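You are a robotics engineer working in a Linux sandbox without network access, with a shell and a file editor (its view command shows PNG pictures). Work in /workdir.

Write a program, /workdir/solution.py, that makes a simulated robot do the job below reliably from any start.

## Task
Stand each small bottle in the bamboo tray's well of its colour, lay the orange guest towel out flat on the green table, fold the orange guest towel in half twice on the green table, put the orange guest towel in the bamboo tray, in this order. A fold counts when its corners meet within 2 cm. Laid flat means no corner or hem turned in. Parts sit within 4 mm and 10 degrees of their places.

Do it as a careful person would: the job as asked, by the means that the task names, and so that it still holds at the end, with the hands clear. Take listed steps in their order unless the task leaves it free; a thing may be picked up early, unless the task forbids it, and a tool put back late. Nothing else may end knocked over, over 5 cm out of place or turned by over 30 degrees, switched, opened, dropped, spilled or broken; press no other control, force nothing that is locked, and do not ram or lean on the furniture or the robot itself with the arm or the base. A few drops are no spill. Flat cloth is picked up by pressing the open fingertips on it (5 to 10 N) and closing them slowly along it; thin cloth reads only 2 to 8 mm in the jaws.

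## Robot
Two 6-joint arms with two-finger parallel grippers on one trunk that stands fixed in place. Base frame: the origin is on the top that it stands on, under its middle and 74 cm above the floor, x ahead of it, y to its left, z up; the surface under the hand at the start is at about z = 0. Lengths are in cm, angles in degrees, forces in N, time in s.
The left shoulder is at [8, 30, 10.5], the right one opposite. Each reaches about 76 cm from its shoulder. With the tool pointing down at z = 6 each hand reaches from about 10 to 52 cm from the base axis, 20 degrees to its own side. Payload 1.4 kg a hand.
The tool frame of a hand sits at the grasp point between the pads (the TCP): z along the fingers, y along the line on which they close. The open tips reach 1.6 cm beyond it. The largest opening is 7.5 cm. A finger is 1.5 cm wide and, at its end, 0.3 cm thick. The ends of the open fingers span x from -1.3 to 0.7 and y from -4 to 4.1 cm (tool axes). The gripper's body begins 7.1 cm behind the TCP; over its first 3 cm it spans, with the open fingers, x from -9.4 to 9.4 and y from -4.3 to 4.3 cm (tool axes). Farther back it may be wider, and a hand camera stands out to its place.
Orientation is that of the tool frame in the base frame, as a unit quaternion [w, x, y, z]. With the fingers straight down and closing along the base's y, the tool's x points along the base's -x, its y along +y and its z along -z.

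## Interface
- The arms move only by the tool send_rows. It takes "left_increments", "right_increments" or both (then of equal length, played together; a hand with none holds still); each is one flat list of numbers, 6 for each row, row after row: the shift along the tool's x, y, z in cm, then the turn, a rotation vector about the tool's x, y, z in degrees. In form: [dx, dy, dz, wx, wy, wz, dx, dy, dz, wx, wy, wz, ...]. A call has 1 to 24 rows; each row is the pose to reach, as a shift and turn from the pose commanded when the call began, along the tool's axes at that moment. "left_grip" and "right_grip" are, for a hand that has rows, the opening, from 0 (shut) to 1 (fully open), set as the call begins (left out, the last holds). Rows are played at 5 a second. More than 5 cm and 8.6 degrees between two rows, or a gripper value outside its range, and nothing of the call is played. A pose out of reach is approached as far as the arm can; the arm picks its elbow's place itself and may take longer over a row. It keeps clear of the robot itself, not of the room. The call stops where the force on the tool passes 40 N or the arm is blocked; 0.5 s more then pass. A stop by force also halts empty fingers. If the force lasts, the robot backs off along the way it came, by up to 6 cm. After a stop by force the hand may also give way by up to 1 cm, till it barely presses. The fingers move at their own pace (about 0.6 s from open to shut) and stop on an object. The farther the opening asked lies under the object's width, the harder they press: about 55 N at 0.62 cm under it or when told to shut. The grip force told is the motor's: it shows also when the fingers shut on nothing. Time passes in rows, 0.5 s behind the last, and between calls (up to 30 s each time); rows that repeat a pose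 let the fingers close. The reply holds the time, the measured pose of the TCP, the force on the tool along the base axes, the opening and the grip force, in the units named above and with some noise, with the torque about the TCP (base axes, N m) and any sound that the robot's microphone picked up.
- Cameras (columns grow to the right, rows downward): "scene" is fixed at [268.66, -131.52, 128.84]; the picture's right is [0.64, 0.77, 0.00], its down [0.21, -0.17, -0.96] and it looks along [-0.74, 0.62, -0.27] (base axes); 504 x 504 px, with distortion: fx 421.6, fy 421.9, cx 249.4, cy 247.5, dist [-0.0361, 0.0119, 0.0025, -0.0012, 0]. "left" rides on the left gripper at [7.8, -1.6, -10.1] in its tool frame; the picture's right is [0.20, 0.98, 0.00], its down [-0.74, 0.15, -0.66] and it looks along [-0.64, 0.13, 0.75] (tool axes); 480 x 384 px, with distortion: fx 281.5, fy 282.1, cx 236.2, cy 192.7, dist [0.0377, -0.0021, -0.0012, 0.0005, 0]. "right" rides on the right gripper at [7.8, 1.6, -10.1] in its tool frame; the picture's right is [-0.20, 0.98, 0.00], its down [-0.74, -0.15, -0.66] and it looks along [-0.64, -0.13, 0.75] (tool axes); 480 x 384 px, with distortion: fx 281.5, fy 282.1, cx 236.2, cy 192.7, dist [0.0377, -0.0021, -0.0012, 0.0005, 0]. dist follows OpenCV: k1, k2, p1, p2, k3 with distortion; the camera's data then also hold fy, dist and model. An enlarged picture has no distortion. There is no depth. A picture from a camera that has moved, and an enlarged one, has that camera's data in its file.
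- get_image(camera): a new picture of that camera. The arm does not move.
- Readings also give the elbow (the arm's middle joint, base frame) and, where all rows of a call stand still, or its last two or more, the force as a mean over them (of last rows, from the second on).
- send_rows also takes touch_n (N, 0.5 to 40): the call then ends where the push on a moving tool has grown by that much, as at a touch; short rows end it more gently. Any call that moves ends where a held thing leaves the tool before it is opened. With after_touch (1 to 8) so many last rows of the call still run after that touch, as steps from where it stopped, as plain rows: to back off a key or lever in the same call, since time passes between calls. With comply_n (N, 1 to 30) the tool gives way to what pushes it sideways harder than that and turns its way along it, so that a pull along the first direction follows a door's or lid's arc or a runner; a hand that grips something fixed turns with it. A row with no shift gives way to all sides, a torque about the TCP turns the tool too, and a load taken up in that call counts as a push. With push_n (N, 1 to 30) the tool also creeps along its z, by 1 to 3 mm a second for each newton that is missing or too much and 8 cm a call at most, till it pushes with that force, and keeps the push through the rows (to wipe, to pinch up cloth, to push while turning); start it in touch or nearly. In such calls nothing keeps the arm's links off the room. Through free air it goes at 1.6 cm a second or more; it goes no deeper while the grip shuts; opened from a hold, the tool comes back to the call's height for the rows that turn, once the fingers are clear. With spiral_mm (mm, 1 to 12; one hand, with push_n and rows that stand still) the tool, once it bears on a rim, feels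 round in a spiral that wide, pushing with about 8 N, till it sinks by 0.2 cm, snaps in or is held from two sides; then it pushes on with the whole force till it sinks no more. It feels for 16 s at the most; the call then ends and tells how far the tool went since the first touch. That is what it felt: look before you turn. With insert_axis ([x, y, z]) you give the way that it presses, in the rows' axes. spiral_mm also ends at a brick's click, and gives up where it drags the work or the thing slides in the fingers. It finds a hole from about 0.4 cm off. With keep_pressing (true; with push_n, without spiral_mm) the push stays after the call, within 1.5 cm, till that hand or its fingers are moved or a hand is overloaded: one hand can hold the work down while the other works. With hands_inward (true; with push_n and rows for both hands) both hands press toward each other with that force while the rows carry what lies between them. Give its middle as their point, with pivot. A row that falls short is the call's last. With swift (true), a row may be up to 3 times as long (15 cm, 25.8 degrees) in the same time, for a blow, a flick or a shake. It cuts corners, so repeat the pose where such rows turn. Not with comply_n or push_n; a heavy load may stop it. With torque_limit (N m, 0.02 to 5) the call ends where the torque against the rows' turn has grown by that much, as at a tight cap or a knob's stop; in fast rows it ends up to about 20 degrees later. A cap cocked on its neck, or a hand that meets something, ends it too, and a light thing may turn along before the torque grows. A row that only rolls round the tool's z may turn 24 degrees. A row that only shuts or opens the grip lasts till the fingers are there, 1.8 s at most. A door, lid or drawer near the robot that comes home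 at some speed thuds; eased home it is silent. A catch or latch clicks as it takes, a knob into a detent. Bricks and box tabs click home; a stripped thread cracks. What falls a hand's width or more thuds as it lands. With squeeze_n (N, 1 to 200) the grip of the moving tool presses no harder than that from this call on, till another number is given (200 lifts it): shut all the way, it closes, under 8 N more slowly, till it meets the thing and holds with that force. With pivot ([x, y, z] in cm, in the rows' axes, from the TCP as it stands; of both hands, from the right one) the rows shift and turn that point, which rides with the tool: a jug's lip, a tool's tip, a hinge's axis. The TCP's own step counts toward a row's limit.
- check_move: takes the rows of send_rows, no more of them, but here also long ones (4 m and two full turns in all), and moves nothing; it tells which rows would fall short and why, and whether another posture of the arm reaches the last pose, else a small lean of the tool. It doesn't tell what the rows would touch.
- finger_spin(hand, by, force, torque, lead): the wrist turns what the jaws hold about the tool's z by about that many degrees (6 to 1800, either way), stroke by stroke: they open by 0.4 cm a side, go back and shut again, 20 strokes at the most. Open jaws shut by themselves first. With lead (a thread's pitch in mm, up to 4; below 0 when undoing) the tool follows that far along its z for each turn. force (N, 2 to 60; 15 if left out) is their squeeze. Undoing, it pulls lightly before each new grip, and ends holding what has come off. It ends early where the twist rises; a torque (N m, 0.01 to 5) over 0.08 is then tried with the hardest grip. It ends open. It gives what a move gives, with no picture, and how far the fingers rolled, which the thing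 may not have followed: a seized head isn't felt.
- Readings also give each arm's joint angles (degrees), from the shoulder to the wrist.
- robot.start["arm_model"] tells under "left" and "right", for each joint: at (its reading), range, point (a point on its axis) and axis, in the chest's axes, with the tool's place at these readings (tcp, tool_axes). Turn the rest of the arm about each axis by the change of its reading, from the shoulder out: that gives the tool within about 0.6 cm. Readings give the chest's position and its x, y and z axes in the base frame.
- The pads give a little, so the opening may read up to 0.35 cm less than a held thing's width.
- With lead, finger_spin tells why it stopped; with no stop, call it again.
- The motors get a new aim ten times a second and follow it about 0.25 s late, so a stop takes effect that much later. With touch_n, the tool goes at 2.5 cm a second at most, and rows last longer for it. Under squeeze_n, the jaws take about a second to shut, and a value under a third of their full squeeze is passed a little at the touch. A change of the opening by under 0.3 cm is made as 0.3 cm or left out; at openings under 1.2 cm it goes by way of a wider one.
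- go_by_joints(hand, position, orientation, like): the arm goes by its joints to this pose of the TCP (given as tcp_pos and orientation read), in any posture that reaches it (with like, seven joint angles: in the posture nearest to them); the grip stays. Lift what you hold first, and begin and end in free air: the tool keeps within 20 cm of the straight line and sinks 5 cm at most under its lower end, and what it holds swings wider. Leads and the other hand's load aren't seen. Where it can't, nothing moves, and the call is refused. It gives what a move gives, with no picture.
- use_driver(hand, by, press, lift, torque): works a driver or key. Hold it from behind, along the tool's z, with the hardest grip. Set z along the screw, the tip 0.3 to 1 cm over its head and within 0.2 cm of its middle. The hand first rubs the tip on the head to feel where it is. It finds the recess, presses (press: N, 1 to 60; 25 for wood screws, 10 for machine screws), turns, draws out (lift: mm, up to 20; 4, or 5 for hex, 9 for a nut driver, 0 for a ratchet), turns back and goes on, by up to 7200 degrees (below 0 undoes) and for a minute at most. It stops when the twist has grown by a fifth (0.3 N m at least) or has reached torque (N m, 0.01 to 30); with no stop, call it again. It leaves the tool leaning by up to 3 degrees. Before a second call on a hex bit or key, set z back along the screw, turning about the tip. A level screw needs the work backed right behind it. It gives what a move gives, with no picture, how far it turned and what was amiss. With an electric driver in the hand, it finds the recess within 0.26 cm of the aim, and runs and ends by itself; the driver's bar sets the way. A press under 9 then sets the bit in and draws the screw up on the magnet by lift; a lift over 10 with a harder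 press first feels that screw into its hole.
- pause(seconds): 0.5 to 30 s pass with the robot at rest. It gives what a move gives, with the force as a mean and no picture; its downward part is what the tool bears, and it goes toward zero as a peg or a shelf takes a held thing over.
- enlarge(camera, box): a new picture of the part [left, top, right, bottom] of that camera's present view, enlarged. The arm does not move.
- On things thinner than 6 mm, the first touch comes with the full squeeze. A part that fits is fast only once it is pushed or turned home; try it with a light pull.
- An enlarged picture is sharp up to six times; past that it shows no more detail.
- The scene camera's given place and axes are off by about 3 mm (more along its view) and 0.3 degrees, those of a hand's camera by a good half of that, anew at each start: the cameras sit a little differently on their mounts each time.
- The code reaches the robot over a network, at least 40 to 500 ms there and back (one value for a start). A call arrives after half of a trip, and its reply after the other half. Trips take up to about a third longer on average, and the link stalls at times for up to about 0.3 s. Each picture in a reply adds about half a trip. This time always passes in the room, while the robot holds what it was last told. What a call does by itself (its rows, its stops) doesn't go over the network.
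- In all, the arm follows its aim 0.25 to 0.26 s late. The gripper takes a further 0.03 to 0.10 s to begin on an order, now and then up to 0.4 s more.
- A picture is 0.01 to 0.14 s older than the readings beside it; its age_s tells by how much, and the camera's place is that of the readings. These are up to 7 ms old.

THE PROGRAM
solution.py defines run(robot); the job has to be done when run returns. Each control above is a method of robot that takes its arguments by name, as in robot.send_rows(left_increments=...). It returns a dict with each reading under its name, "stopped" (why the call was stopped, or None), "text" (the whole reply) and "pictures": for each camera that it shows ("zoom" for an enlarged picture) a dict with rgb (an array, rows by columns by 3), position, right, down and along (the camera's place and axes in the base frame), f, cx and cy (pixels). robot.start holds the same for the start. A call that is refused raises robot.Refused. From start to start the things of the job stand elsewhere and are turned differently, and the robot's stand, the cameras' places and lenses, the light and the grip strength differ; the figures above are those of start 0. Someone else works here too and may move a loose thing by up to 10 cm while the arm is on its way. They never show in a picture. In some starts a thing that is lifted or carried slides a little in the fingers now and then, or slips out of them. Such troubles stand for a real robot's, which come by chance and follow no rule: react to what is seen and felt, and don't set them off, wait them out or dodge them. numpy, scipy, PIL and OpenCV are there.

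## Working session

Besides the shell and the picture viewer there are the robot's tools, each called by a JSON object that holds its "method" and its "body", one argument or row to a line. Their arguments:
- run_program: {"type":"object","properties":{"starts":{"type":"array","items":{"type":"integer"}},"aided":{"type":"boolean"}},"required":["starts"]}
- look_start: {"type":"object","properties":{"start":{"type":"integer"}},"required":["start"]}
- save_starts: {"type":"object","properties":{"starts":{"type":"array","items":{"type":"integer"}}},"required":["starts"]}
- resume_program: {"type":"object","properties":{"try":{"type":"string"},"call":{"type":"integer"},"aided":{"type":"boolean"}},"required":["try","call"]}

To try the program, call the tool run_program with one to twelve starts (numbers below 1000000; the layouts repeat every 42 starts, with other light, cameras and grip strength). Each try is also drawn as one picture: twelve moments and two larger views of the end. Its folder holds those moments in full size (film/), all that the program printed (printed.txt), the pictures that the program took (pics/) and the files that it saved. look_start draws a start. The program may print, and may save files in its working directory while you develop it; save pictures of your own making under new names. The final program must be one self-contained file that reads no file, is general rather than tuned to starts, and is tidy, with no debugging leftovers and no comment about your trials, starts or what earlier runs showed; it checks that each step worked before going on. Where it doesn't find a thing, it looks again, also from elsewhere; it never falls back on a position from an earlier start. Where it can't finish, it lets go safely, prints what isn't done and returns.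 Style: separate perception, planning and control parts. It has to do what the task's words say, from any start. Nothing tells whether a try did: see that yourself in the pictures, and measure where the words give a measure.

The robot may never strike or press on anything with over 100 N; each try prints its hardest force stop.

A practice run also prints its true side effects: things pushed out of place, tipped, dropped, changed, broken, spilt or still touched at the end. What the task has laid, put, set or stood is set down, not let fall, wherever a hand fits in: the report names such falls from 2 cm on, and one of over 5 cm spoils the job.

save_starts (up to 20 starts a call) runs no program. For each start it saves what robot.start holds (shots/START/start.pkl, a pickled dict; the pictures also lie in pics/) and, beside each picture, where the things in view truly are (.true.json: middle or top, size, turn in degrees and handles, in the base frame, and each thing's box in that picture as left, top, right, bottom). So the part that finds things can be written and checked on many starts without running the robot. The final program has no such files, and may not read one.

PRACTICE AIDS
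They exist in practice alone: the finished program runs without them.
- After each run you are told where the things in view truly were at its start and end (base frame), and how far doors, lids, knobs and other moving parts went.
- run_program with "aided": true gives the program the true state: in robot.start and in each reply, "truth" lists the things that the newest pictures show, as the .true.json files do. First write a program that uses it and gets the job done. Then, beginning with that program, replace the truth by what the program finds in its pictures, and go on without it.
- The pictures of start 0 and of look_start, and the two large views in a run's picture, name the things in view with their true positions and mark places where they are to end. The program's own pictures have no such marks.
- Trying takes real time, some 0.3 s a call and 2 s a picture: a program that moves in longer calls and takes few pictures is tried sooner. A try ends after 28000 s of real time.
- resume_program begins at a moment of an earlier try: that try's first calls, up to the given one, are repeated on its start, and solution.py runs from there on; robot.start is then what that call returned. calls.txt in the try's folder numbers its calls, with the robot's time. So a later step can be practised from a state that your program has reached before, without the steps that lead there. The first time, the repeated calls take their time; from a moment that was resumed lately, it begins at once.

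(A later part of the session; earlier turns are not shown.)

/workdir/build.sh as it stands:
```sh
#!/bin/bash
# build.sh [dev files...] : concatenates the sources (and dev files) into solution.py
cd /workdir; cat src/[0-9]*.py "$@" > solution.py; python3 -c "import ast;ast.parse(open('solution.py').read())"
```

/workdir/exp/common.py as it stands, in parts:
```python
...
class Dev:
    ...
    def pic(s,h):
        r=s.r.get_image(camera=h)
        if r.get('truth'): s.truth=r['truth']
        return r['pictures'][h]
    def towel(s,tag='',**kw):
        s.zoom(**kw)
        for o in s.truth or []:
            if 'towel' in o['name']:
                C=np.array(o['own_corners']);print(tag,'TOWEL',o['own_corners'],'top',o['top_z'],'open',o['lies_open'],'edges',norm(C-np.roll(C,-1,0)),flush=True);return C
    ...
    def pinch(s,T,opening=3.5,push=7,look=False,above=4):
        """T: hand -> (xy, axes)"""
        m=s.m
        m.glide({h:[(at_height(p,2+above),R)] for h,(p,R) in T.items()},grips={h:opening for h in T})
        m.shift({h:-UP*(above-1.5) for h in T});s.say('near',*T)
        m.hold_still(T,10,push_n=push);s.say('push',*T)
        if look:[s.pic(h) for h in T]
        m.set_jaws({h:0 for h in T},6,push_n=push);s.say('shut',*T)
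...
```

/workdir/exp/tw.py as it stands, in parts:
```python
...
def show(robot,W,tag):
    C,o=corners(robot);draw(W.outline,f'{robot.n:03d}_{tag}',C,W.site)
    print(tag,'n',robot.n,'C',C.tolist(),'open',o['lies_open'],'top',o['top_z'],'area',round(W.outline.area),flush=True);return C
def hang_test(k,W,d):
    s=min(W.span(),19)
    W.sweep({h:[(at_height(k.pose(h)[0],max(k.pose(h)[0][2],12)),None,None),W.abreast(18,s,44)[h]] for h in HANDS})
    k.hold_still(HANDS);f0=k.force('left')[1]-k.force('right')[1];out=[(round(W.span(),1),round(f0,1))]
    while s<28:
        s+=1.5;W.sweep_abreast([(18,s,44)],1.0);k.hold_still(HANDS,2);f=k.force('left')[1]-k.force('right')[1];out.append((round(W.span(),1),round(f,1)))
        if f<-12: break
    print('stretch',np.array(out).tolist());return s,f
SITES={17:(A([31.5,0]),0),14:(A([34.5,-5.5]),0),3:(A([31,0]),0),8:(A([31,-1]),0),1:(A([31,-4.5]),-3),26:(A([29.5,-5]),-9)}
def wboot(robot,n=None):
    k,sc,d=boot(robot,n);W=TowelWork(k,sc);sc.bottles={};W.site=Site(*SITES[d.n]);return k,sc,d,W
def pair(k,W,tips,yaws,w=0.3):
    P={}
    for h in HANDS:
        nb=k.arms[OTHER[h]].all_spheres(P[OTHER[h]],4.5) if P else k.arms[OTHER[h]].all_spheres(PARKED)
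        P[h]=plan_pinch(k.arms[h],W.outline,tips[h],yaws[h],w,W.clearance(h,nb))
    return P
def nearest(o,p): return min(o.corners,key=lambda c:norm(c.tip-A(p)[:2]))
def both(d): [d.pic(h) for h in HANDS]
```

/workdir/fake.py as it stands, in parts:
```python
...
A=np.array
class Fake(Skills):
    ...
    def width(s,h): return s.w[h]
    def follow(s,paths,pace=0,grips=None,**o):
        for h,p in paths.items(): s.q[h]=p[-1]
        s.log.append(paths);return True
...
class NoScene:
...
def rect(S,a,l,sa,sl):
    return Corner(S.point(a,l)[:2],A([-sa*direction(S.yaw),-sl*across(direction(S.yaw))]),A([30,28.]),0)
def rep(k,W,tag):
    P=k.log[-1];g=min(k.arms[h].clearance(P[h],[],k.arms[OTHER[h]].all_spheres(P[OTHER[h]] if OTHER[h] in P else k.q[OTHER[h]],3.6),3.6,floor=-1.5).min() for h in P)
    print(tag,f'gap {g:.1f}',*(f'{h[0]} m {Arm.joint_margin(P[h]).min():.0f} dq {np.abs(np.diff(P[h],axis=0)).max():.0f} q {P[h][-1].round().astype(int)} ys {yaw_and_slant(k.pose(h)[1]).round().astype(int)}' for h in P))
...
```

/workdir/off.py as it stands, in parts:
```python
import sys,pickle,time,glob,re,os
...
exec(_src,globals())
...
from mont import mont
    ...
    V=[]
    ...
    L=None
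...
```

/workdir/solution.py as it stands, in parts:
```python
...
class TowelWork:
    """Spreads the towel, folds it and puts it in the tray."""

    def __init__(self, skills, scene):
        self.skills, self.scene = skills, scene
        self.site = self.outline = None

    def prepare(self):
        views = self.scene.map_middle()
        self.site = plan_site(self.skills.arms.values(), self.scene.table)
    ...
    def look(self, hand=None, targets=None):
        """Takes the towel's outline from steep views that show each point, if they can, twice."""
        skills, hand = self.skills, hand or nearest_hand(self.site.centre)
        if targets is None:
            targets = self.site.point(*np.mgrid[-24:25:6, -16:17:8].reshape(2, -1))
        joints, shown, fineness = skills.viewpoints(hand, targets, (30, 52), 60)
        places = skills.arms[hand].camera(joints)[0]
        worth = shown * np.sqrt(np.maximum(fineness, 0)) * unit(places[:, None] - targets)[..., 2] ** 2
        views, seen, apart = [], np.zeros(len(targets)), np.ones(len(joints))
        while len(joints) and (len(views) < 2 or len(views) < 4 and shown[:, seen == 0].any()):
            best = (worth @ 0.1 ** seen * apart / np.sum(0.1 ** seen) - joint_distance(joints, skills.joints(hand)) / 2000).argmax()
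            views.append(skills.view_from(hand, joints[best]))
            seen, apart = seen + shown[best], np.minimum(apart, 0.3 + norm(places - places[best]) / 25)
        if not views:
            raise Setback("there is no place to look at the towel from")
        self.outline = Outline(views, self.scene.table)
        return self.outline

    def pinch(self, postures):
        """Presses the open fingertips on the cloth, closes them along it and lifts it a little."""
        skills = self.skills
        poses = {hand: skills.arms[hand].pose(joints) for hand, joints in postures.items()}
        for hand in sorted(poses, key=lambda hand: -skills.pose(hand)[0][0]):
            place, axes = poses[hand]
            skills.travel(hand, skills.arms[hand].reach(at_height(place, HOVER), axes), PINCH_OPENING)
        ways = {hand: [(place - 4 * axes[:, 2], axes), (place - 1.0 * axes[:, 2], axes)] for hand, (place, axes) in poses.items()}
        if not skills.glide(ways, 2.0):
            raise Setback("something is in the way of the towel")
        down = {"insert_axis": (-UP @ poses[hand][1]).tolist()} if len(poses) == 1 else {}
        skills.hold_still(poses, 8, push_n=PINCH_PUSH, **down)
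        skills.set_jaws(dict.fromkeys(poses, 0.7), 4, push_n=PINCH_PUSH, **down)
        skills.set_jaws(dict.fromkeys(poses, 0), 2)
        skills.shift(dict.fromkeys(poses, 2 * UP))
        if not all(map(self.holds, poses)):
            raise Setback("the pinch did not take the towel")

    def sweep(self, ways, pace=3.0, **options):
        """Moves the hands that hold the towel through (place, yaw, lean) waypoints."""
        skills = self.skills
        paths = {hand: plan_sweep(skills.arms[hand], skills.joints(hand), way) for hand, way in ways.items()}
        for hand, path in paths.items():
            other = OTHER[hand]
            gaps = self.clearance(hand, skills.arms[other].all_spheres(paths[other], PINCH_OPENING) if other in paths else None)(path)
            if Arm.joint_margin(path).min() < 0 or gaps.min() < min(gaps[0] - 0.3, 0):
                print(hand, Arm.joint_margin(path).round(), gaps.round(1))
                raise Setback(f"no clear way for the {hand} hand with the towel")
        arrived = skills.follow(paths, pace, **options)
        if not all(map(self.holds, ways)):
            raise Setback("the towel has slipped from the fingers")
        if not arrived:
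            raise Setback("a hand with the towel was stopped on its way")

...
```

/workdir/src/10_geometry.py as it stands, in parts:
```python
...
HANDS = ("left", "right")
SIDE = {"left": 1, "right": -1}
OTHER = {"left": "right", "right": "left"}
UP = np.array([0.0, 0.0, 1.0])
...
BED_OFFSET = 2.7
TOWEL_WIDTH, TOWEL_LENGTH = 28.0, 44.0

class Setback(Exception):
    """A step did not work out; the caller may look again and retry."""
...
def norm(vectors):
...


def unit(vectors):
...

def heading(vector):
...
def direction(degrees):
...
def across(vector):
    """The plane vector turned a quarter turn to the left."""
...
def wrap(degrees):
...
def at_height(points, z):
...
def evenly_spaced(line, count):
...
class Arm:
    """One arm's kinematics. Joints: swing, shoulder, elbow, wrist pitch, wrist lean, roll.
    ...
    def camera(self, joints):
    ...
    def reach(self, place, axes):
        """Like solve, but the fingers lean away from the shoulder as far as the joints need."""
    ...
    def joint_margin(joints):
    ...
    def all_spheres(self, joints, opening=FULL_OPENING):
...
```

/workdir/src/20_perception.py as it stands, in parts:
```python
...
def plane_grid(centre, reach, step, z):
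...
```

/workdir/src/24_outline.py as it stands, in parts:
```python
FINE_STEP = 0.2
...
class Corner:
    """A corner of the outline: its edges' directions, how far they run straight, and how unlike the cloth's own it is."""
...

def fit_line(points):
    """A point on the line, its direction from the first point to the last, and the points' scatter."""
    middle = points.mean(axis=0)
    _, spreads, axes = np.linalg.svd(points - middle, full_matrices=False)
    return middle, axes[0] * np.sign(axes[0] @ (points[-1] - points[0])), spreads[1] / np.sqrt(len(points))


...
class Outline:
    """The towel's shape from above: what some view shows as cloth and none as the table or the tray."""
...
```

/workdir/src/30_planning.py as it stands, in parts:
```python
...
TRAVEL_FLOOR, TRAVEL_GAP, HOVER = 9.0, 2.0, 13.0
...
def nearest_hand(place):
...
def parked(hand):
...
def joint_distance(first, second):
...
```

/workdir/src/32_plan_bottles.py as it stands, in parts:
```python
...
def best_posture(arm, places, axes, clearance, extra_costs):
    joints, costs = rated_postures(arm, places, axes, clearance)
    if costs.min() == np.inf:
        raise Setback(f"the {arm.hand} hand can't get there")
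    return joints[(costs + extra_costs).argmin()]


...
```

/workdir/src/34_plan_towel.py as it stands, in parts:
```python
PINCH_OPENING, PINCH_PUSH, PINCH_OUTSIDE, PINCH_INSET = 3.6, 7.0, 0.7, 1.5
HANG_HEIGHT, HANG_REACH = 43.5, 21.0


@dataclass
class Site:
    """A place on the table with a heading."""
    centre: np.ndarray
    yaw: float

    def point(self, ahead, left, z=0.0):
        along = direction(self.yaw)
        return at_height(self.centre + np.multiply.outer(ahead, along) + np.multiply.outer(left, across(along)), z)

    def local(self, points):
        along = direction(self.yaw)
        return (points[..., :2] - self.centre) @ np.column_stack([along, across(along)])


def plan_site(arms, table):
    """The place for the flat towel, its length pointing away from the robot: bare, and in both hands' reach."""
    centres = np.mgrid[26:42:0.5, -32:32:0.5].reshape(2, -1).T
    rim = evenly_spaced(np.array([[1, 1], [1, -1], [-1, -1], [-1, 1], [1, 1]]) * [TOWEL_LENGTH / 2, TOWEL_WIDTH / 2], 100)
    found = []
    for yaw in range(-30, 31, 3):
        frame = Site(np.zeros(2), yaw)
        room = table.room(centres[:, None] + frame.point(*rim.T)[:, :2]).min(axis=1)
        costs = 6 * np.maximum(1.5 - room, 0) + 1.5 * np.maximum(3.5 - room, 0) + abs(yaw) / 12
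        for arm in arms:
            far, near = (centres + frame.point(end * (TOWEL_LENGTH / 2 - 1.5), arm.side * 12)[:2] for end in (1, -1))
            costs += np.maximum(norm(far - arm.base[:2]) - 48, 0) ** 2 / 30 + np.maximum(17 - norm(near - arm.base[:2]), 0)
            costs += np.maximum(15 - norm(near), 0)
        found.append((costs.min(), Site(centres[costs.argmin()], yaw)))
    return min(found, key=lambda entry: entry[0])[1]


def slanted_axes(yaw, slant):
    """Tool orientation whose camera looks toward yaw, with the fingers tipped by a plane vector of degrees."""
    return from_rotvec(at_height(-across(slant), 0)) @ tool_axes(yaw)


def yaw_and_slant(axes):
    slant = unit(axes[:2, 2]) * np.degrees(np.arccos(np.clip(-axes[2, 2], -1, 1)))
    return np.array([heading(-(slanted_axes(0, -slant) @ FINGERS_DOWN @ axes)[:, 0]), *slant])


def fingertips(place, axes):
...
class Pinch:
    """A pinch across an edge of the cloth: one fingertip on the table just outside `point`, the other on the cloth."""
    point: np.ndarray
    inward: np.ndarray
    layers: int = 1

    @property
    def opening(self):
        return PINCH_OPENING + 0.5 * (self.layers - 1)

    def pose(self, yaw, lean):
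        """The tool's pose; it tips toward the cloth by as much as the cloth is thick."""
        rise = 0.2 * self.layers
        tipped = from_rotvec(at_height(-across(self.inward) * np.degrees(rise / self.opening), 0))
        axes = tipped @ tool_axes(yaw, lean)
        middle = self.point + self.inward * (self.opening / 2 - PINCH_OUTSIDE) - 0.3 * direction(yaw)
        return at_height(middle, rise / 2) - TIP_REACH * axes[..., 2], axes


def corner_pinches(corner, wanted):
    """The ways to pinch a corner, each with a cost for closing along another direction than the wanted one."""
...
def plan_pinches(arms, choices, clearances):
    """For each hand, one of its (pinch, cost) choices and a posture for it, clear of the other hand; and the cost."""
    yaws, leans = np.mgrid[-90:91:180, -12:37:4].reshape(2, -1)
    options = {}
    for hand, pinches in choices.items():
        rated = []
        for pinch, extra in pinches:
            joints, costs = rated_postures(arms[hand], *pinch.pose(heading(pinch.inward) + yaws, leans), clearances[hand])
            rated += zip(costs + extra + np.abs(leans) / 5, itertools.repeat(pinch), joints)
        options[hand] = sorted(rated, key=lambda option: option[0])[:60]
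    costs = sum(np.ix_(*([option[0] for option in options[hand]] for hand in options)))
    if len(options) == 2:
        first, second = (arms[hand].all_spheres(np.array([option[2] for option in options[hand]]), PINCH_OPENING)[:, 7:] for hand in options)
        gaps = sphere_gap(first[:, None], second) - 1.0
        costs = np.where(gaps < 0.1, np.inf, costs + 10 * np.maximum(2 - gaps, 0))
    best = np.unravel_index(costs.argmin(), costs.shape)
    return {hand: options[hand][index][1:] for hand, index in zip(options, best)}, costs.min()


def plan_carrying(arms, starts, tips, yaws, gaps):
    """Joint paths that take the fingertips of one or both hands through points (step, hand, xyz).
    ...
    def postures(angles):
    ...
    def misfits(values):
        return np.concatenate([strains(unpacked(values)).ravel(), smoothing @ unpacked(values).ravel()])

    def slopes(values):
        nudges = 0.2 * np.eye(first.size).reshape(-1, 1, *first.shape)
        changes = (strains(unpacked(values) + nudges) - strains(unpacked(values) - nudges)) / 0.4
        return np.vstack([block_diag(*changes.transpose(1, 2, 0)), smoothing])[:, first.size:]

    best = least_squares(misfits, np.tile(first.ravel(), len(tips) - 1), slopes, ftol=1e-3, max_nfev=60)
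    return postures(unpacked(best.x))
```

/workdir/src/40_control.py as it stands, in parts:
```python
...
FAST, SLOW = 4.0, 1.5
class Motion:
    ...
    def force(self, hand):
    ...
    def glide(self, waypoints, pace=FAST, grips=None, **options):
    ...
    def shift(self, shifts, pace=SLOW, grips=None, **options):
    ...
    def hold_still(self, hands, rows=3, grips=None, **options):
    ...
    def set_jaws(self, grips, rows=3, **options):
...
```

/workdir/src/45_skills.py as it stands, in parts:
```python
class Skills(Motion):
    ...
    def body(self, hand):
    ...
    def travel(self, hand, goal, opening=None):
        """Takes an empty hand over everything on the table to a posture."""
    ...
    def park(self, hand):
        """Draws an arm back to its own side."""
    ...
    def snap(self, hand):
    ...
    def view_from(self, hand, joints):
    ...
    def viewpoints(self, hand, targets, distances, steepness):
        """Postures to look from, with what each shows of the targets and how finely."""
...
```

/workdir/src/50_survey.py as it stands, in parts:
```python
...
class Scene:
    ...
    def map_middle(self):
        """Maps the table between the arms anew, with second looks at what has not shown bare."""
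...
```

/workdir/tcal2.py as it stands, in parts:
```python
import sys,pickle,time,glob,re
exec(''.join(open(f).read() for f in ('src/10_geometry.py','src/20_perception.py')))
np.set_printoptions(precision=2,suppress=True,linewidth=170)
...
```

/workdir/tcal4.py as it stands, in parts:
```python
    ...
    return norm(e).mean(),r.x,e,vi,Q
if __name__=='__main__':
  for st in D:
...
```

View /workdir/view/m.png

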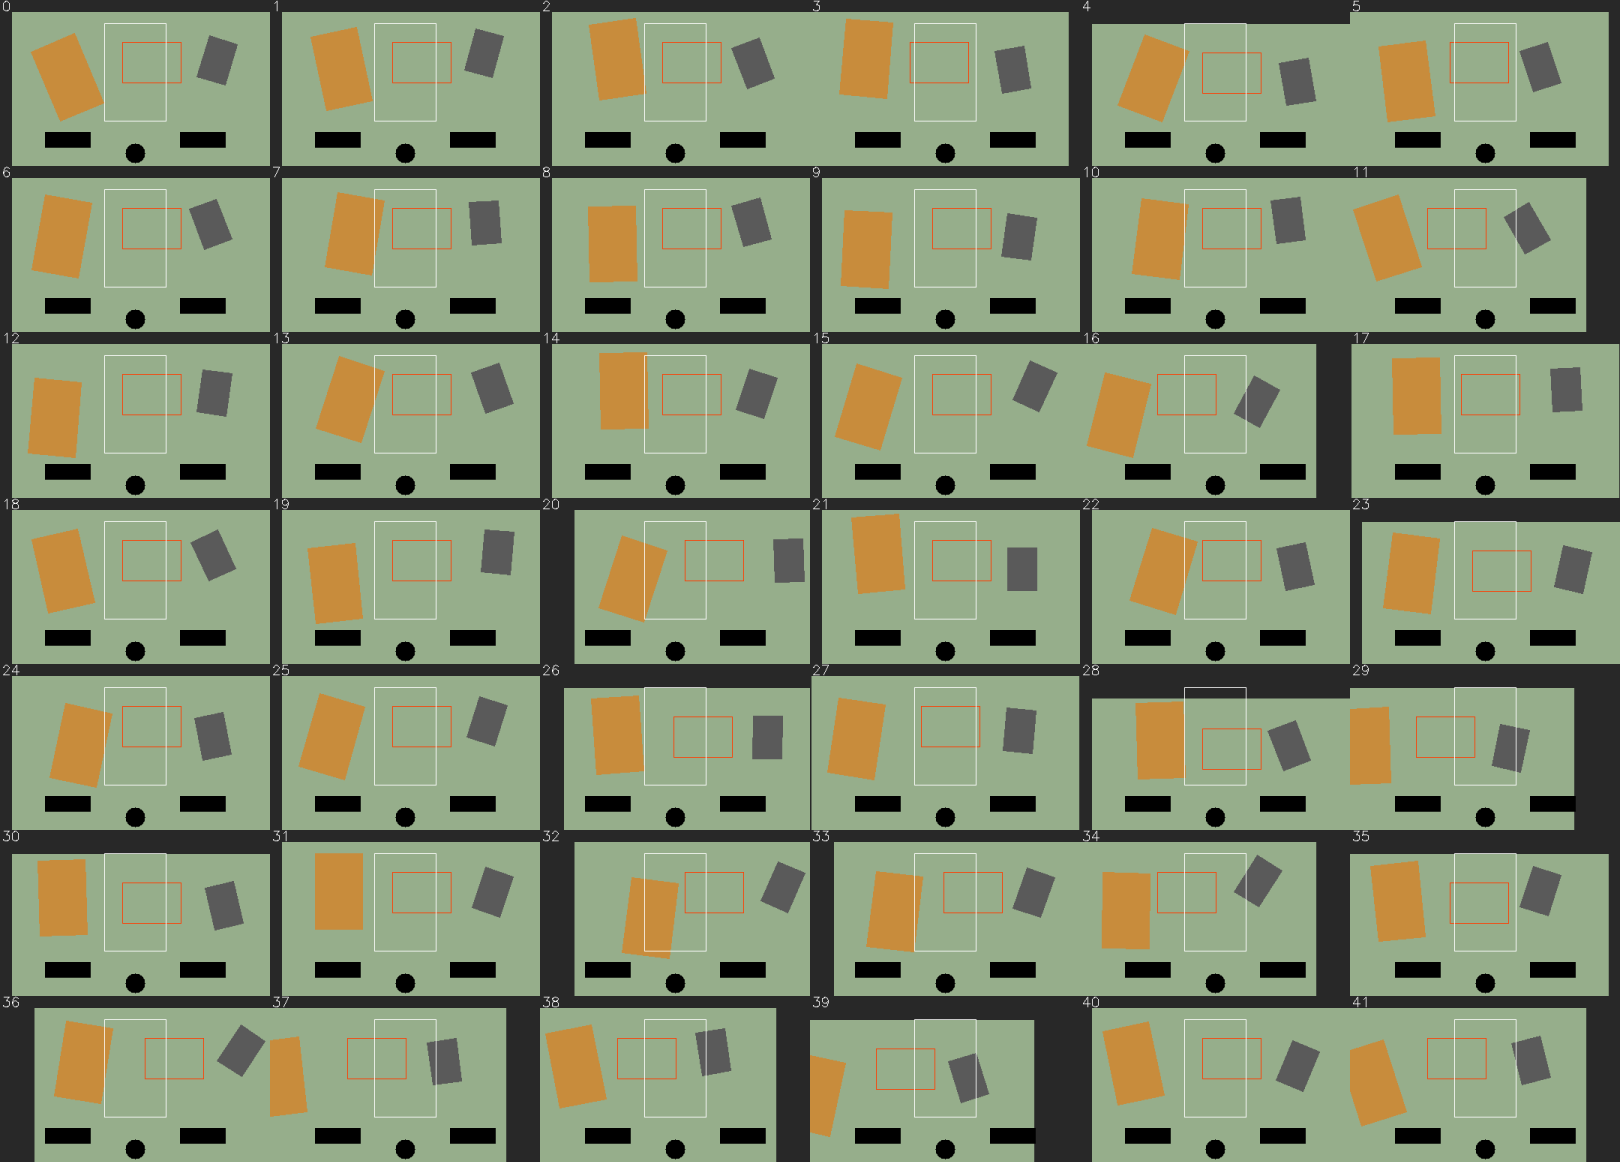

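```bash
cd /workdir && cp src/34_plan_towel.py exp/old34b.txt && cp src/60_towel.py exp/old60b.txt && python3 - <<'E'
import re
p='src/10_geometry.py';s=open(p).read()
s=s.replace("TOWEL_WIDTH, TOWEL_LENGTH = 28.0, 44.0","TOWEL_WIDTH, TOWEL_LENGTH, TOWEL_THICKNESS = 27.6, 43.5, 0.6")
s=s.replace('''@dataclass
class Block:''','''@dataclass
class Site:
    """A place on the table with a heading."""
    centre: np.ndarray
    yaw: float

    def point(self, ahead, left, z=0.0):
        along = direction(self.yaw)
        return at_height(self.centre + np.multiply.outer(ahead, along) + np.multiply.outer(left, across(along)), z)

    def local(self, points):
        along = direction(self.yaw)
        return (points[..., :2] - self.centre) @ np.column_stack([along, across(along)])


@dataclass
class Block:''')
open(p,'w').write(s)

p='src/24_outline.py';s=open(p).read()
s=s.replace('''def fit_line(points):''','''@dataclass
class Sheet(Site):
    """A rectangle of cloth: its size along and across its heading, and its corners by (end, side), each 1 or -1."""
    size: np.ndarray
    corners: dict


def fit_line(points):''')
s+='''
    def sheet(self, yaw):
        """The rectangle that fits the outline, headed within 45 degrees of a yaw."""
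        centre, _, tilt = cv2.minAreaRect(self.border.astype(np.float32))
        frame = Site(np.array(centre), yaw + wrap(4 * (tilt - yaw)) / 4)
        corners = {}
        for key in itertools.product((1, -1), repeat=2):
            furthest = self.border[(frame.local(self.border) @ key).argmax()]
            edges = -np.array(key)[:, None] * direction(frame.yaw + np.array([0, 90]))
            corners[key] = min(self.corners + [Corner(furthest, edges, np.zeros(2), 9.0)],
                               key=lambda corner: 5 * norm(corner.tip - furthest) + corner.doubt)
        tips = np.array([corner.tip for corner in corners.values()])
        along, sideways = np.transpose(list(corners)) @ tips / 2
        return Sheet(tips.mean(axis=0), heading(along - across(sideways)), norm(np.array([along, sideways])), corners)

    def shift_to(self, later, point, guess, reach):
        """How far the border round a point has moved in a later outline."""
        points = self.border[norm(self.border - point[:2]) < 4.0][::2]
        shifts = plane_grid(guess, reach, FINE_STEP / 2, 0).reshape(-1, 3)[:, :2]
        moved = shifts[:, None] + points
        misfits = np.minimum(np.abs(later.outside(moved)) + np.maximum(later.from_ground(moved) - 0.8, 0), 1).mean(axis=1)
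        best = (misfits + 0.15 * norm(shifts - guess) / reach).argmin()
        if not misfits[best] < 0.55:
            raise Setback("the towel is not where it was")
        return shifts[best]
'''
open(p,'w').write(s)

p='src/34_plan_towel.py';s=open(p).read()
a=s.index('@dataclass\nclass Site');b=s.index('def slanted_axes')
s=s[:a]+'''def plan_site(arms, table):
    """The place for the flat towel, its length pointing away from the robot: bare, and in both hands' reach."""
    centres = np.mgrid[28:44:0.5, -32:32:0.5].reshape(2, -1).T
    rim = evenly_spaced(np.array([[1, 1], [1, -1], [-1, -1], [-1, 1], [1, 1]]) * [TOWEL_LENGTH / 2, TOWEL_WIDTH / 2], 100)
    found = []
    for yaw in range(-30, 31, 3):
        frame = Site(np.zeros(2), yaw)
        room = table.room(centres[:, None] + frame.point(*rim.T)[:, :2]).min(axis=1)
        costs = 6 * np.maximum(1.5 - room, 0) + 1.5 * np.maximum(3.5 - room, 0) + abs(yaw) / 12
        for arm in arms:
            far, near = (centres + frame.point(end * (TOWEL_LENGTH / 2 - 1), arm.side * 12)[:2] for end in (1, -1))
            costs += np.maximum(norm(far - arm.base[:2]) - 50, 0) ** 2 / 20 + np.maximum(16 - norm(near - arm.base[:2]), 0) ** 2 / 3
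            costs += np.maximum(19 - norm(near), 0) ** 2 / 3
        found.append((costs.min(), Site(centres[costs.argmin()], yaw)))
    return min(found, key=lambda entry: entry[0])[1]


def pair_cost(first, second):
    """How unlike the two ends of the towel's short edge two corners of the outline are."""
    chord = second.tip - first.tip
    askew = sum(np.degrees(np.arccos(min((corner.edges @ unit(sign * chord)).max(), 1))) for corner, sign in ((first, 1), (second, -1)))
    spare = TOWEL_WIDTH - norm(chord)
    return first.doubt + second.doubt + min(askew / 25, 3) + max(spare, 0) / 4 + np.clip(-2 * (spare + 1.5), 0, 6)


'''+s[b:]
s=s.replace("HANG_HEIGHT, HANG_REACH = 43.5, 21.0","HANG_HEIGHT, WIDEST_SPAN, FOLD_NEAREST = 43.0, 33.0, 21.0")
s=s.replace('''    best = least_squares(misfits, np.tile(first.ravel(), len(tips) - 1), slopes, ftol=1e-3, max_nfev=60)
''','''    guesses = np.tile(first * [1, 0, 0], (40, len(tips), 1, 1))
    guesses[..., 1] = 3.0 * np.arange(40)[:, None, None]
    upright = np.minimum(Arm.joint_margin(postures(guesses)), 5).argmax(axis=0)
    guess = np.take_along_axis(guesses, upright[None, ..., None], 0)[0]
    best = least_squares(misfits, guess[1:].ravel(), slopes, ftol=1e-3, max_nfev=60)
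''')
s=s.replace('''    def pose(self, yaw, lean):''','''    @property
    def flap(self):
        """How far beyond the fingertips the edge comes to lie when it is let go."""
        return self.opening - PINCH_OUTSIDE - 0.85

    def pose(self, yaw, lean):''')
open(p,'w').write(s)
E
cat > src/60_towel.py <<'E'


class ClothSkills:
    """Looking at the towel, pinching it, carrying it and letting it go."""

    def __init__(self, skills, scene):
        self.skills, self.scene = skills, scene
        self.outline = None
        self.held, self.twists = {}, {}

    def clearance(self, hand, neighbour=None):
        arm, blocks = self.skills.arms[hand], self.scene.blocks()
        return lambda joints: arm.clearance(joints, blocks, neighbour, PINCH_OPENING, floor=-1.5)

    def holds(self, hand):
        return 0.12 < self.skills.width(hand) < 3.0

    def tips(self, hand):
        return fingertips(*self.skills.pose(hand))

    def span(self):
        return norm(self.tips("left") - self.tips("right"))

    def look(self, targets):
        """Takes the towel's outline from steep views that show each point, if they can, twice."""
        skills, hand = self.skills, nearest_hand(targets.mean(axis=0))
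        skills.park(OTHER[hand])
        joints, shown, fineness = skills.viewpoints(hand, targets, (30, 52), 60)
        places = skills.arms[hand].camera(joints)[0]
        worth = shown * np.sqrt(np.maximum(fineness, 0)) * unit(places[:, None] - targets)[..., 2] ** 2
        views, seen, apart = [], np.zeros(len(targets)), np.ones(len(joints))
        while len(joints) and (len(views) < 2 or len(views) < 4 and shown[:, seen == 0].any()):
            best = (worth @ 0.1 ** seen * apart / np.sum(0.1 ** seen) - joint_distance(joints, skills.joints(hand)) / 2000).argmax()
            views.append(skills.view_from(hand, joints[best]))
            seen, apart = seen + shown[best], np.minimum(apart, 0.3 + norm(places - places[best]) / 25)
        if not views:
            raise Setback("there is no place to look at the towel from")
        skills.park(hand)
        self.outline = Outline(views, self.scene.table)
        return self.outline

    def shift_seen(self, hand, point, guess=np.zeros(2), reach=2.0):
        """How far the towel's border round a point lies from where it was, as this hand's camera shows it."""
        return self.outline.shift_to(Outline([self.skills.snap(hand)], self.scene.table), point, guess, reach)

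    def plan(self, choices):
        """The best pinches and postures for some hands, while any other hand is parked."""
        bodies = {hand: None if OTHER[hand] in choices else self.skills.arms[OTHER[hand]].all_spheres(parked(OTHER[hand])) for hand in choices}
        return plan_pinches(self.skills.arms, choices, {hand: self.clearance(hand, bodies[hand]) for hand in choices})

    def approach(self, grips):
        """Brings the open hands above their (pinch, posture) grips; gives the poses that a last look calls for."""
        skills = self.skills
        poses = {hand: skills.arms[hand].pose(joints) for hand, (_, joints) in grips.items()}
        for hand in sorted(poses, key=lambda hand: -norm(poses[hand][0] - skills.arms[hand].base)):
            place, axes = poses[hand]
            skills.travel(hand, skills.arms[hand].reach(at_height(place, HOVER), axes), grips[hand][0].opening)
        return {hand: (place + at_height(self.shift_seen(hand, grips[hand][0].point), 0), axes) for hand, (place, axes) in poses.items()}

    def take(self, grips):
        """Presses the open fingertips down, closes them along the cloth and lifts it a little."""
        skills, poses = self.skills, self.approach(grips)
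        if not skills.glide({hand: [(place + 4 * UP, axes), (place + 1.6 * UP, axes)] for hand, (place, axes) in poses.items()}, 2.0):
            raise Setback("something is in the way of the towel")
        skills.glide({hand: [(place + 1.0 * UP, axes)] for hand, (place, axes) in poses.items()}, SLOW)
        down = unit(np.sum([-UP @ axes for _, axes in poses.values()], axis=0))
        skills.hold_still(poses, 8, push_n=PINCH_PUSH, insert_axis=down.tolist())
        self.held = {hand: pinch for hand, (pinch, _) in grips.items()}
        self.shut()
        skills.shift(dict.fromkeys(poses, 2.5 * UP))
        line = self.line({hand: self.tips(hand) for hand in poses}, 0.0)
        self.twists = {hand: yaw_and_slant(axes)[0] - line for hand, (_, axes) in poses.items()}
        if not all(map(self.holds, poses)):
            raise Setback("the pinch did not take the towel")

    def shut(self):
        self.skills.set_jaws(dict.fromkeys(self.held, 0), 4)

    @staticmethod
    def line(tips, turned):
        return heading(tips["left"] - tips["right"]) if len(tips) == 2 else turned

    def plan_way(self, starts, ways, twists, turned=0.0):
        """Joint paths that take the fingertips through waypoints; two hands turn with the line between them, one as told."""
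        skills, hands = self.skills, list(ways)
        arms = [skills.arms[hand] for hand in hands]
        keys = np.stack([[fingertips(*arm.pose(starts[arm.hand])), *ways[arm.hand]] for arm in arms], axis=1)
        counts = 1 + (norm(np.diff(keys, axis=0)).max(axis=1) / 3).astype(int)
        tips = np.concatenate([keys[:1]] + [np.linspace(a, b, count + 1)[1:] for a, b, count in zip(keys, keys[1:], counts)])
        yaws = self.line(dict(zip(hands, tips.swapaxes(0, 1))), np.linspace(0, turned, len(tips)))[:, None] + [twists[hand] for hand in hands]

        def gaps(joints):
            bodies = {hand: arm.all_spheres(joints[..., i, :], PINCH_OPENING) for i, (hand, arm) in enumerate(zip(hands, arms))}
            return np.stack([self.clearance(hand, bodies.get(OTHER[hand], skills.body(OTHER[hand])))(joints[..., i, :])
                             for i, hand in enumerate(hands)], -1)

        paths = plan_carrying(arms, [starts[hand] for hand in hands], tips, yaws, gaps)
        if Arm.joint_margin(paths[1:]).min() < -1 or np.abs(np.diff(paths, axis=0)).max() > 40 or gaps(paths).min() < min(gaps(paths[0]).min() - 0.3, 0):
            raise Setback("there is no clear way for the hands with the towel")
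        return dict(zip(hands, paths.swapaxes(0, 1)))

    def carry(self, ways, pace=3.0, turned=0.0):
        arrived = self.skills.follow(self.plan_way({hand: self.skills.joints(hand) for hand in ways}, ways, self.twists, turned), pace)
        self.twists = {hand: twist + turned for hand, twist in self.twists.items()}
        if not all(map(self.holds, ways)):
            raise Setback("the towel has slipped from the fingers")
        if not arrived:
            raise Setback("a hand with the towel was stopped on its way")

    def let_go(self, away):
        """Opens the jaws and draws the fingers away from the edge that they held, so that it falls flat."""
        skills, held, self.held = self.skills, self.held, {}
        skills.set_jaws({hand: pinch.opening for hand, pinch in held.items()}, 3)
        places = {hand: skills.pose(hand)[0] + at_height(1.5 * away, 1.0) for hand in held}
        skills.glide({hand: [(place, None), (at_height(place, max(place[2], HOVER)), None)] for hand, place in places.items()}, 2.5)


class TowelWork(ClothSkills):
    """Spreads the towel, folds it and puts it in the tray."""

    def __init__(self, skills, scene):
        super().__init__(skills, scene)
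        self.site = None

    def prepare(self):
        views = self.scene.map_middle()
        self.site = plan_site(self.skills.arms.values(), self.scene.table)
        self.outline = Outline(views, self.scene.table)

    def look_at_site(self):
        return self.look(self.site.point(*np.mgrid[-24:25:6, -16:17:8].reshape(2, -1)))

    def abreast(self, stages):
        """Waypoints for both hands side by side, from (ahead, span, height) on the site."""
        return {hand: [self.site.point(ahead, SIDE[hand] * span / 2, z) for ahead, span, z in stages] for hand in HANDS}

    def plan_pair(self, left, right):
        wanted = across(unit(left.tip - right.tip))
        return self.plan({"left": list(corner_pinches(left, wanted)), "right": list(corner_pinches(right, wanted))})

    def choose_corners(self):
        """Grips at the two corners that both hands can take and that are most like the ends of a short edge."""
        pairs = [(pair_cost(*pair) + self.skills.random.uniform(), pair) for pair in itertools.combinations(self.outline.corners[:9], 2)
                 if norm(pair[0].tip - pair[1].tip) > 12]
        best, least = None, np.inf
        for cost, pair in sorted(pairs, key=lambda entry: entry[0]):
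            if cost > least:
                break
            for left, right in (pair, pair[::-1]):
                if left.tip[1] > right.tip[1] - 10:
                    grips, effort = self.plan_pair(left, right)
                    if cost + effort / 15 < least:
                        best, least = grips, cost + effort / 15
        if best is None:
            raise Setback("the towel shows no two corners that the hands can take")
        return best

    def tension(self):
        self.skills.hold_still(HANDS, 2)
        return (self.skills.force("right") - self.skills.force("left"))[:2] @ across(direction(self.site.yaw))

    def stretch(self, ahead):
        """Hangs the towel up and draws the hands apart till its top edge is taut; gives their span."""
        span = min(self.span(), TOWEL_WIDTH - 5)
        ways = self.abreast([(ahead, span, HANG_HEIGHT)])
        middle = np.mean([self.tips(hand) for hand in HANDS], axis=0)
        lifted = {hand: at_height(middle + (self.tips(hand) - middle) * span / self.span(), 15) for hand in HANDS}
        self.carry({hand: [lifted[hand], *ways[hand]] for hand in HANDS})
        slack = self.tension()
        while span < WIDEST_SPAN:
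            span += 1.5
            self.carry(self.abreast([(ahead, span, HANG_HEIGHT)]), 1.0)
            if self.tension() > slack + 7:
                return self.span() - 1.0
        return span

    def lay(self, span, start):
        """Lets the hanging towel down toward the robot, so that its lower edge comes to lie at the far side."""
        end = -TOWEL_LENGTH / 2 + self.held["left"].flap
        self.carry(self.abreast([(start, span, HANG_HEIGHT)]), 1.5)
        self.skills.hold_still(HANDS, 4)
        left_over = max(end - start + TOWEL_LENGTH, 0)
        self.carry(self.abreast([(start - 6, span, HANG_HEIGHT - 5), (end + 4, span, 4 + left_over), (end, span, 1.0)]), 2.5)
        self.let_go(-direction(self.site.yaw))

    def fold(self, grips, goals, way, length, pull=0.0):
        """Folds the pinched edge over onto the goals; on the way up it draws the towel in by `pull`."""
        self.take(grips)
        layers = max(pinch.layers for pinch in self.held.values())
        ends = {hand: goals[hand] - way * pinch.flap for hand, pinch in self.held.items()}
        top, before, shifts = 2 * layers * TOWEL_THICKNESS, length / 5, dict.fromkeys(ends, -pull * way)

        def stages(*steps):
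            return {hand: [at_height(end + shifts[hand] - back * way, z) for back, z in steps] for hand, end in ends.items()}

        self.carry(stages((length / 2 - 2, length / 2 - 1), (before, top + 1.15 * before)), 2.0)
        if pull:
            shifts = {hand: self.shift_seen(hand, goals[hand], -pull * way, 6.0) for hand in ends}
        self.carry(stages((3, top + 2), (0, top + 0.3)), 1.5)
        self.let_go(way)

    def fold_length(self, sheet):
        """Folds the near edge of the flat towel onto the far one."""
        way = direction(sheet.yaw)
        grips, _ = self.plan({hand: [(Pinch(sheet.corners[-1, SIDE[hand]].tip - SIDE[hand] * PINCH_INSET * across(way), way), 0)] for hand in HANDS})
        goals = {hand: sheet.corners[1, SIDE[hand]].tip - SIDE[hand] * PINCH_INSET * across(way) for hand in HANDS}
        self.fold(grips, goals, way, TOWEL_LENGTH, max(sheet.centre[0] - FOLD_NEAREST, 0))

    def plan_side_fold(self, sheet, side, near_hand, inset=2.2):
        along = direction(sheet.yaw)
        way, ends = -side * across(along), {near_hand: -1, OTHER[near_hand]: 1}
        grips, cost = self.plan({hand: [(Pinch(sheet.corners[end, side].tip - end * inset * along, way, 2), 0)] for hand, end in ends.items()})
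        return cost, grips, {hand: sheet.corners[end, -side].tip - end * inset * along for hand, end in ends.items()}, way
E
cat > t18.py <<'E'
from fake import *
class FW(TowelWork):
    def shift_seen(s,hand,point,guess=np.zeros(2),reach=2): return guess
    def tension(s): return 0 if s.span()<25.5 else 10
    def carry(s,ways,*a,**k):
        super().carry(ways,*a,**k);rep(s.skills,s,'   ')
def sheet(S,size): return Sheet(S.centre,S.yaw,A(size),{(e,sd):rect(S,e*size[0]/2,sd*size[1]/2,e,sd) for e in(1,-1) for sd in (1,-1)})
if __name__=='__main__':
  for c,yaw in [((36,0),0),((36,-7),-3),((37,-10),-9),((39,-18),0),((35,15),0)]:
    k=Fake();W=FW(k,NoScene());S=W.site=Site(A(c,float),yaw);t=time.time();print(c,yaw)
    try:
        G,cost=W.plan_pair(rect(S,10,14,1,1),rect(S,10,-14,1,-1));print('cost',cost)
        W.take(G);rep(k,W,'pinch')
        W.stretch(12)
        W.lay(24.6,TOWEL_LENGTH/2+2)
    except Setback as e: print(e)
    try:
        k.park('left');k.park('right');k.w=dict.fromkeys(HANDS,.4)
        W.fold_length(sheet(S,(43.5,27.6)))
    except Setback as e: print(e)
    print(time.time()-t)
E
python3 t18.py | cut -c1-150 | awk 'NR%1==0' | grep -v 'dq 0 ' | head -70
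```

```text
(36, 0) 0
cost 6.445818418288757
    gap 2.2 l m 7 dq 4 q [-32  12  42  62   7 -64] ys [-91  58 -26] r m 7 dq 4 q [32 12 42 62 -7 64] ys [91 58 26]
    gap 3.7 l m 7 dq 1 q [-31  11  42  62   7 -64] ys [-90  58 -25] r m 7 dq 1 q [31 11 42 62 -7 64] ys [90 58 25]
    gap 3.7 l m 7 dq 1 q [-30  11  42  63   7 -64] ys [-90  58 -24] r m 7 dq 1 q [30 11 42 63 -7 64] ys [90 58 24]
    gap 3.7 l m 7 dq 7 q [-24  23  42  38   6 -68] ys [-87  72 -24] r m 7 dq 7 q [24 23 42 38 -6 68] ys [87 72 24]
    gap 1.5 l m 7 dq 7 q [-63  -7 134  47  -4 -31] ys [-95  -1  -6] r m 7 dq 7 q [ 63  -7 134  47   4  31] ys [95 -1  6]
    gap 1.5 l m 7 dq 7 q [-41   9  94  70   2 -42] ys [-83   6  -2] r m 7 dq 7 q [41  9 94 70 -2 42] ys [83  6  2]
    gap 1.5 l m 18 dq 4 q [-32  32  84  62   0 -56] ys [-88   0   0] r m 18 dq 4 q [32 32 84 62  0 56] ys [88  0  0]
1.839365005493164
(36, -7) -3
cost 8.061102286305783
    gap 3.4 l m 4 dq 6 q [-39  16  42  53   7 -61] ys [-95  58 -36] r m 7 dq 5 q [24  9 42 69 -8 71] ys [90 58 15]
    gap 3.7 l m 7 dq 1 q [-38  15  42  53   7 -61] ys [-94  59 -35] r m 7 dq 1 q [23  9 42 70 -8 71] ys [89 58 14]
    gap 3.7 l m 7 dq 1 q [-37  15  42  54   7 -61] ys [-93  59 -34] r m 7 dq 1 q [22  8 42 70 -8 71] ys [88 58 13]
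    gap 3.7 l m 7 dq 8 q [-31  27  42  28   5 -64] ys [-90  74 -36] r m 7 dq 6 q [17 20 42 46 -6 75] ys [87 70 12]
    gap 1.5 l m 7 dq 8 q [-68   5 122  47  -2 -29] ys [-97   0  -6] r m 7 dq 7 q [ 54 -19 143  52   6  39] ys [93 -3  6]
    gap 1.5 l m 7 dq 13 q [-47  20  80  73   0 -40] ys [-87   4  -5] r m 7 dq 7 q [ 31  -2 107  66  -1  48] ys [79  8  4]
    gap 1.5 l m 15 dq 5 q [-40  44  65  70   0 -52] ys [-92   0   0] r m 22 dq 6 q [23 24 96 58  0 62] ys [85  0  0]
2.3027517795562744
(37, -10) -9
cost 12.009322816238765
    gap 3.7 l m 4 dq 6 q [-29  20  42  52  -4 111] ys [ 80  54 -36] r m 7 dq 5 q [19  8 42 71 -8 69] ys [83 58  9]
    gap 3.7 l m 7 dq 1 q [-28  19  42  53  -4 111] ys [ 80  55 -35] r m 7 dq 1 q [18  7 42 71 -8 69] ys [82 58  8]
    gap 3.7 l m 7 dq 1 q [-27  19  42  53  -4 111] ys [ 81  55 -34] r m 7 dq 1 q [17  7 42 72 -8 69] ys [81 58  7]
    gap 3.7 l m 7 dq 10 q [-25  33  42  21  -3 111] ys [ 84  73 -38] r m 7 dq 6 q [11 19 42 49 -6 72] ys [79 70  5]
    gap 1.5 l m 7 dq 10 q [-47   3 127  50  -9 111] ys [64 -7 -5] r m 7 dq 7 q [ 56 -12 140  55   2  33] ys [90 -3 -2]
    gap -3.7 l m 7 dq 6 q [-49  26  71  75   1 -45] ys [-94   5  -4] r m 3 dq 28 q [   9  -20  123   64    2 -111] ys [-102   12    4]
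    gap 3.0 l m 11 dq 6 q [-42  53  49  77   0 -55] ys [-98   0   0] r m 7 dq 8 q [   5   13  112   53    0 -106] ys [-101    1    0]
1.5674912929534912
(39, -18) 0
cost 14.143569297953336
    gap 3.4 l m 7 dq 13 q [-44  24  42  33   4 -54] ys [-94  61 -51] r m 7 dq 4 q [ -8  11  42  69   9 -92] ys [-95  58   2]
    gap 3.7 l m 7 dq 1 q [-44  23  43  33   4 -54] ys [-94  62 -50] r m 7 dq 1 q [ -9  11  42  69   8 -92] ys [-96  58   1]
    gap 3.7 l m 7 dq 2 q [-43  23  42  35   4 -54] ys [-93  62 -49] r m 7 dq 1 q [-10  11  42  69   8 -92] ys [-97  58   0]
    gap 3.7 l m 7 dq 11 q [-36  37  42   2   4 -56] ys [-88  83 -53] r m 7 dq 7 q [ -7  23  42  43   6 -95] ys [-97  71   0]
    gap 2.5 l m 7 dq 11 q [-72  35  81  63   0 -20] ys [-92   0   0] r m 7 dq 7 q [-20 -27 149  58   0 -71] ys [-90   0   0]
    gap 2.0 l m 7 dq 5 q [-57  40  49  81   1 -27] ys [-84   6  -8] r m 6 dq 7 q [-10 -14 117  64  -1 -79] ys [-89  12  -3]
    gap 2.8 l m 7 dq 4 q [-49  56  42  72   0 -40] ys [-89   6  -6] r m 24 dq 8 q [ -8  19 104  55   0 -82] ys [-90   1   0]
1.8265321254730225
(35, 15) 0
cost 9.875694412220366
    gap 3.6 l m 7 dq 5 q [-15   7  42  75   9 -85] ys [-96  55  -4] r m 2 dq 6 q [45 19 42 45 -5 51] ys [92 57 47]
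    gap 3.7 l m 7 dq 1 q [-14   7  42  75   9 -85] ys [-95  55  -3] r m 7 dq 1 q [44 18 42 45 -6 51] ys [92 57 46]
    gap 3.7 l m 7 dq 1 q [-13   7  42  75   9 -85] ys [-94  55  -2] r m 7 dq 1 q [44 18 42 47 -6 51] ys [91 57 45]
    gap 3.7 l m 7 dq 6 q [-10  19  42  51   7 -89] ys [-95  67  -3] r m 7 dq 8 q [36 29 42 21 -4 54] ys [86 73 46]
    gap 1.4 l m 7 dq 8 q [-32 -28 149  63  -3 -58] ys [-91  -6   0] r m 7 dq 8 q [77 25 97 55  0 18] ys [94  1  2]
    gap -4.4 l m 6 dq 17 q [-15 -12 116  64  -1 -71] ys [-85  11  -4] r m 7 dq 5 q [55 35 57 80 -1 29] ys [84  5  6]
    gap 2.5 l m 24 dq 7 q [-12  20 102  56   0 -78] ys [-89   1   0] r m 7 dq 5 q [47 56 42 77  0 41] ys [88  2  2]
1.9993157386779785
```

```bash
cd /workdir && cat > t19.py <<'E'
from t18 import *
dbg()
for c,yaw in [((35,15),0)]:
    k=Fake();W=FW(k,NoScene());S=W.site=Site(A(c,float),yaw);t=time.time();print(c,yaw)
    P=W.plan
    def plan(ch):
        r=P(ch);print(r);return r
    W.plan=plan
    W.fold_length(sheet(S,(43.5,27.6)))
E
python3 t19.py | cut -c1-400 | head -12
```

```text
(35, 15) 0
({'left': (Pinch(point=array([13.25, 27.3 ]), inward=array([1., 0.]), layers=1), array([-55.12, -24.77, 153.14,  59.43,   9.44, -33.88])), 'right': (Pinch(point=array([13.25,  2.7 ]), inward=array([1., 0.]), layers=1), array([78.87, 25.96, 97.48, 54.99, -3.13, 11.15]))}, np.float64(inf))
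[4. 4.] [[-55, -28, 147, 70, 9, -34], [79, 24, 92, 62, -3, 11]] [-4.4 -4.4]
[8. 9.] [[-35, -30, 133, 79, 1, -48], [76, 18, 89, 67, -2, 15]] [1.4 1.6]
[13. 13.] [[-33, -42, 127, 81, 3, -50], [73, 17, 78, 75, -1, 18]] [3.4 3.4]
[18. 18.] [[-30, -46, 119, 81, 4, -54], [70, 16, 69, 81, -1, 21]] [3.7 3.7]
[19. 19.] [[-23, -38, 115, 78, 1, -61], [66, 18, 65, 81, -1, 24]] [3.7 3.7]
[15. 15.] [[-18, -25, 116, 71, 0, -67], [60, 26, 62, 81, -1, 27]] [3.7 3.7]
[11. 11.] [[-15, -12, 116, 64, -1, -71], [55, 35, 57, 80, -1, 29]] [3.7 3.7]
    gap -4.4 l m 6 dq 17 q [-15 -12 116  64  -1 -71] ys [-85  11  -4] r m 7 dq 5 q [55 35 57 80 -1 29] ys [84  5  6]
[11. 11.] [[-15, -12, 116, 64, -1, -71], [55, 35, 57, 80, -1, 29]] [3.7 3.7]
[7. 7.] [[-14, 2, 112, 62, 0, -74], [52, 44, 51, 81, 0, 35]] [2.8 2.8]
```

```bash
cd /workdir && python3 - <<'E'
p='src/60_towel.py';s=open(p).read()
s=s.replace('''        """Brings the open hands above their (pinch, posture) grips; gives the poses that a last look calls for."""
        skills = self.skills
''','''        """Brings the open hands above their (pinch, posture) grips; gives the poses that a last look calls for."""
        skills = self.skills
        if grips is None:
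            raise Setback("the hands can't get at the towel")
''')
open(p,'w').write(s)
p='src/34_plan_towel.py';s=open(p).read()
s=s.replace('''    best = np.unravel_index(costs.argmin(), costs.shape)
    return {''','''    if costs.min() == np.inf:
        return None, np.inf
    best = np.unravel_index(costs.argmin(), costs.shape)
    return {''')
open(p,'w').write(s)
p='exp/tw.py';s=open(p).read()
a=s.index('def hang_test');b=s.index('SITES=')
s=s[:a]+s[b:]
a=s.index('def pair(');b=s.index('def nearest')
s=s[:a]+s[b:]
s=s.replace("SITES={17:(A([31.5,0]),0),14:(A([34.5,-5.5]),0),3:(A([31,0]),0),8:(A([31,-1]),0),1:(A([31,-4.5]),-3),26:(A([29.5,-5]),-9)}","SITES={17:(A([36.,0]),0),14:(A([36,-5.]),0),3:(A([36.,0]),0),8:(A([36.,-1]),0),1:(A([36.,-2]),3),26:(A([35.,-4]),0),32:(A([39.,-18]),-3),39:(A([35.,15]),0)}")
s+='''
def sheet_line(W,yaw=None):
    S=W.outline.sheet(W.site.yaw if yaw is None else yaw);print('  sheet',S.centre,round(S.yaw,1),S.size,[(c.tip.round(1).tolist(),round(float(c.doubt),1)) for c in S.corners.values()],flush=True);return S
def trace_work(W,d,zoom=True,pics=False):
    """prints after takes, carries and releases"""
    k=W.skills
    def wrapm(name,after):
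        f=getattr(W,name)
        def g(*a,**kw):
            r=None
            try: r=f(*a,**kw);return r
            finally: after(r)
        setattr(W,name,g)
    def st(tag): print(' ',tag,d.r.n,*(f"{h[0]} {W.tips(h).round(1)} w{k.width(h)}" for h in W.held),flush=True)
    def tw(tag):
        if zoom: d.towel('   '+tag,c=(36,W.site.centre[1],10),half=33)
    def shut(r):
        st('shut')
        if pics:[d.pic(h) for h in W.held]
    wrapm('shut',shut);wrapm('shift_seen',lambda r:print('  shift',r));wrapm('tension',lambda r:print('  T',round(W.span(),1),np.round(r,1),end=''))
    if zoom: wrapm('carry',lambda r:(st('carry'),tw('')))
    wrapm('let_go',lambda r:tw('open'))
'''
open(p,'w').write(s)
E
cat > exp/e12.py <<'E'
@guarded
def run(robot):
    k,sc,d,W=wboot(robot,1);trace_work(W,d,pics=True)
    o=W.look_at_site();show(robot,W,'a');S=sheet_line(W)
    W.take(W.plan_pair(S.corners[-1,1],S.corners[-1,-1])[0])
    span=W.stretch(12);W.lay(span,TOWEL_LENGTH/2+2)
    o=W.look_at_site();show(robot,W,'flat');S=sheet_line(W)
    W.fold_length(S)
    o=W.look(W.site.point(*np.mgrid[-18:13:6,-16:17:8].reshape(2,-1)));show(robot,W,'fold1');S=sheet_line(W);print(corners(robot)[1])
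    P=[W.plan_side_fold(S,sd,h) for sd in (1,-1) for h in HANDS];print([p[0] for p in P])
E
./build.sh exp/common.py exp/tw.py exp/e12.py
```

```text
(no output)
```

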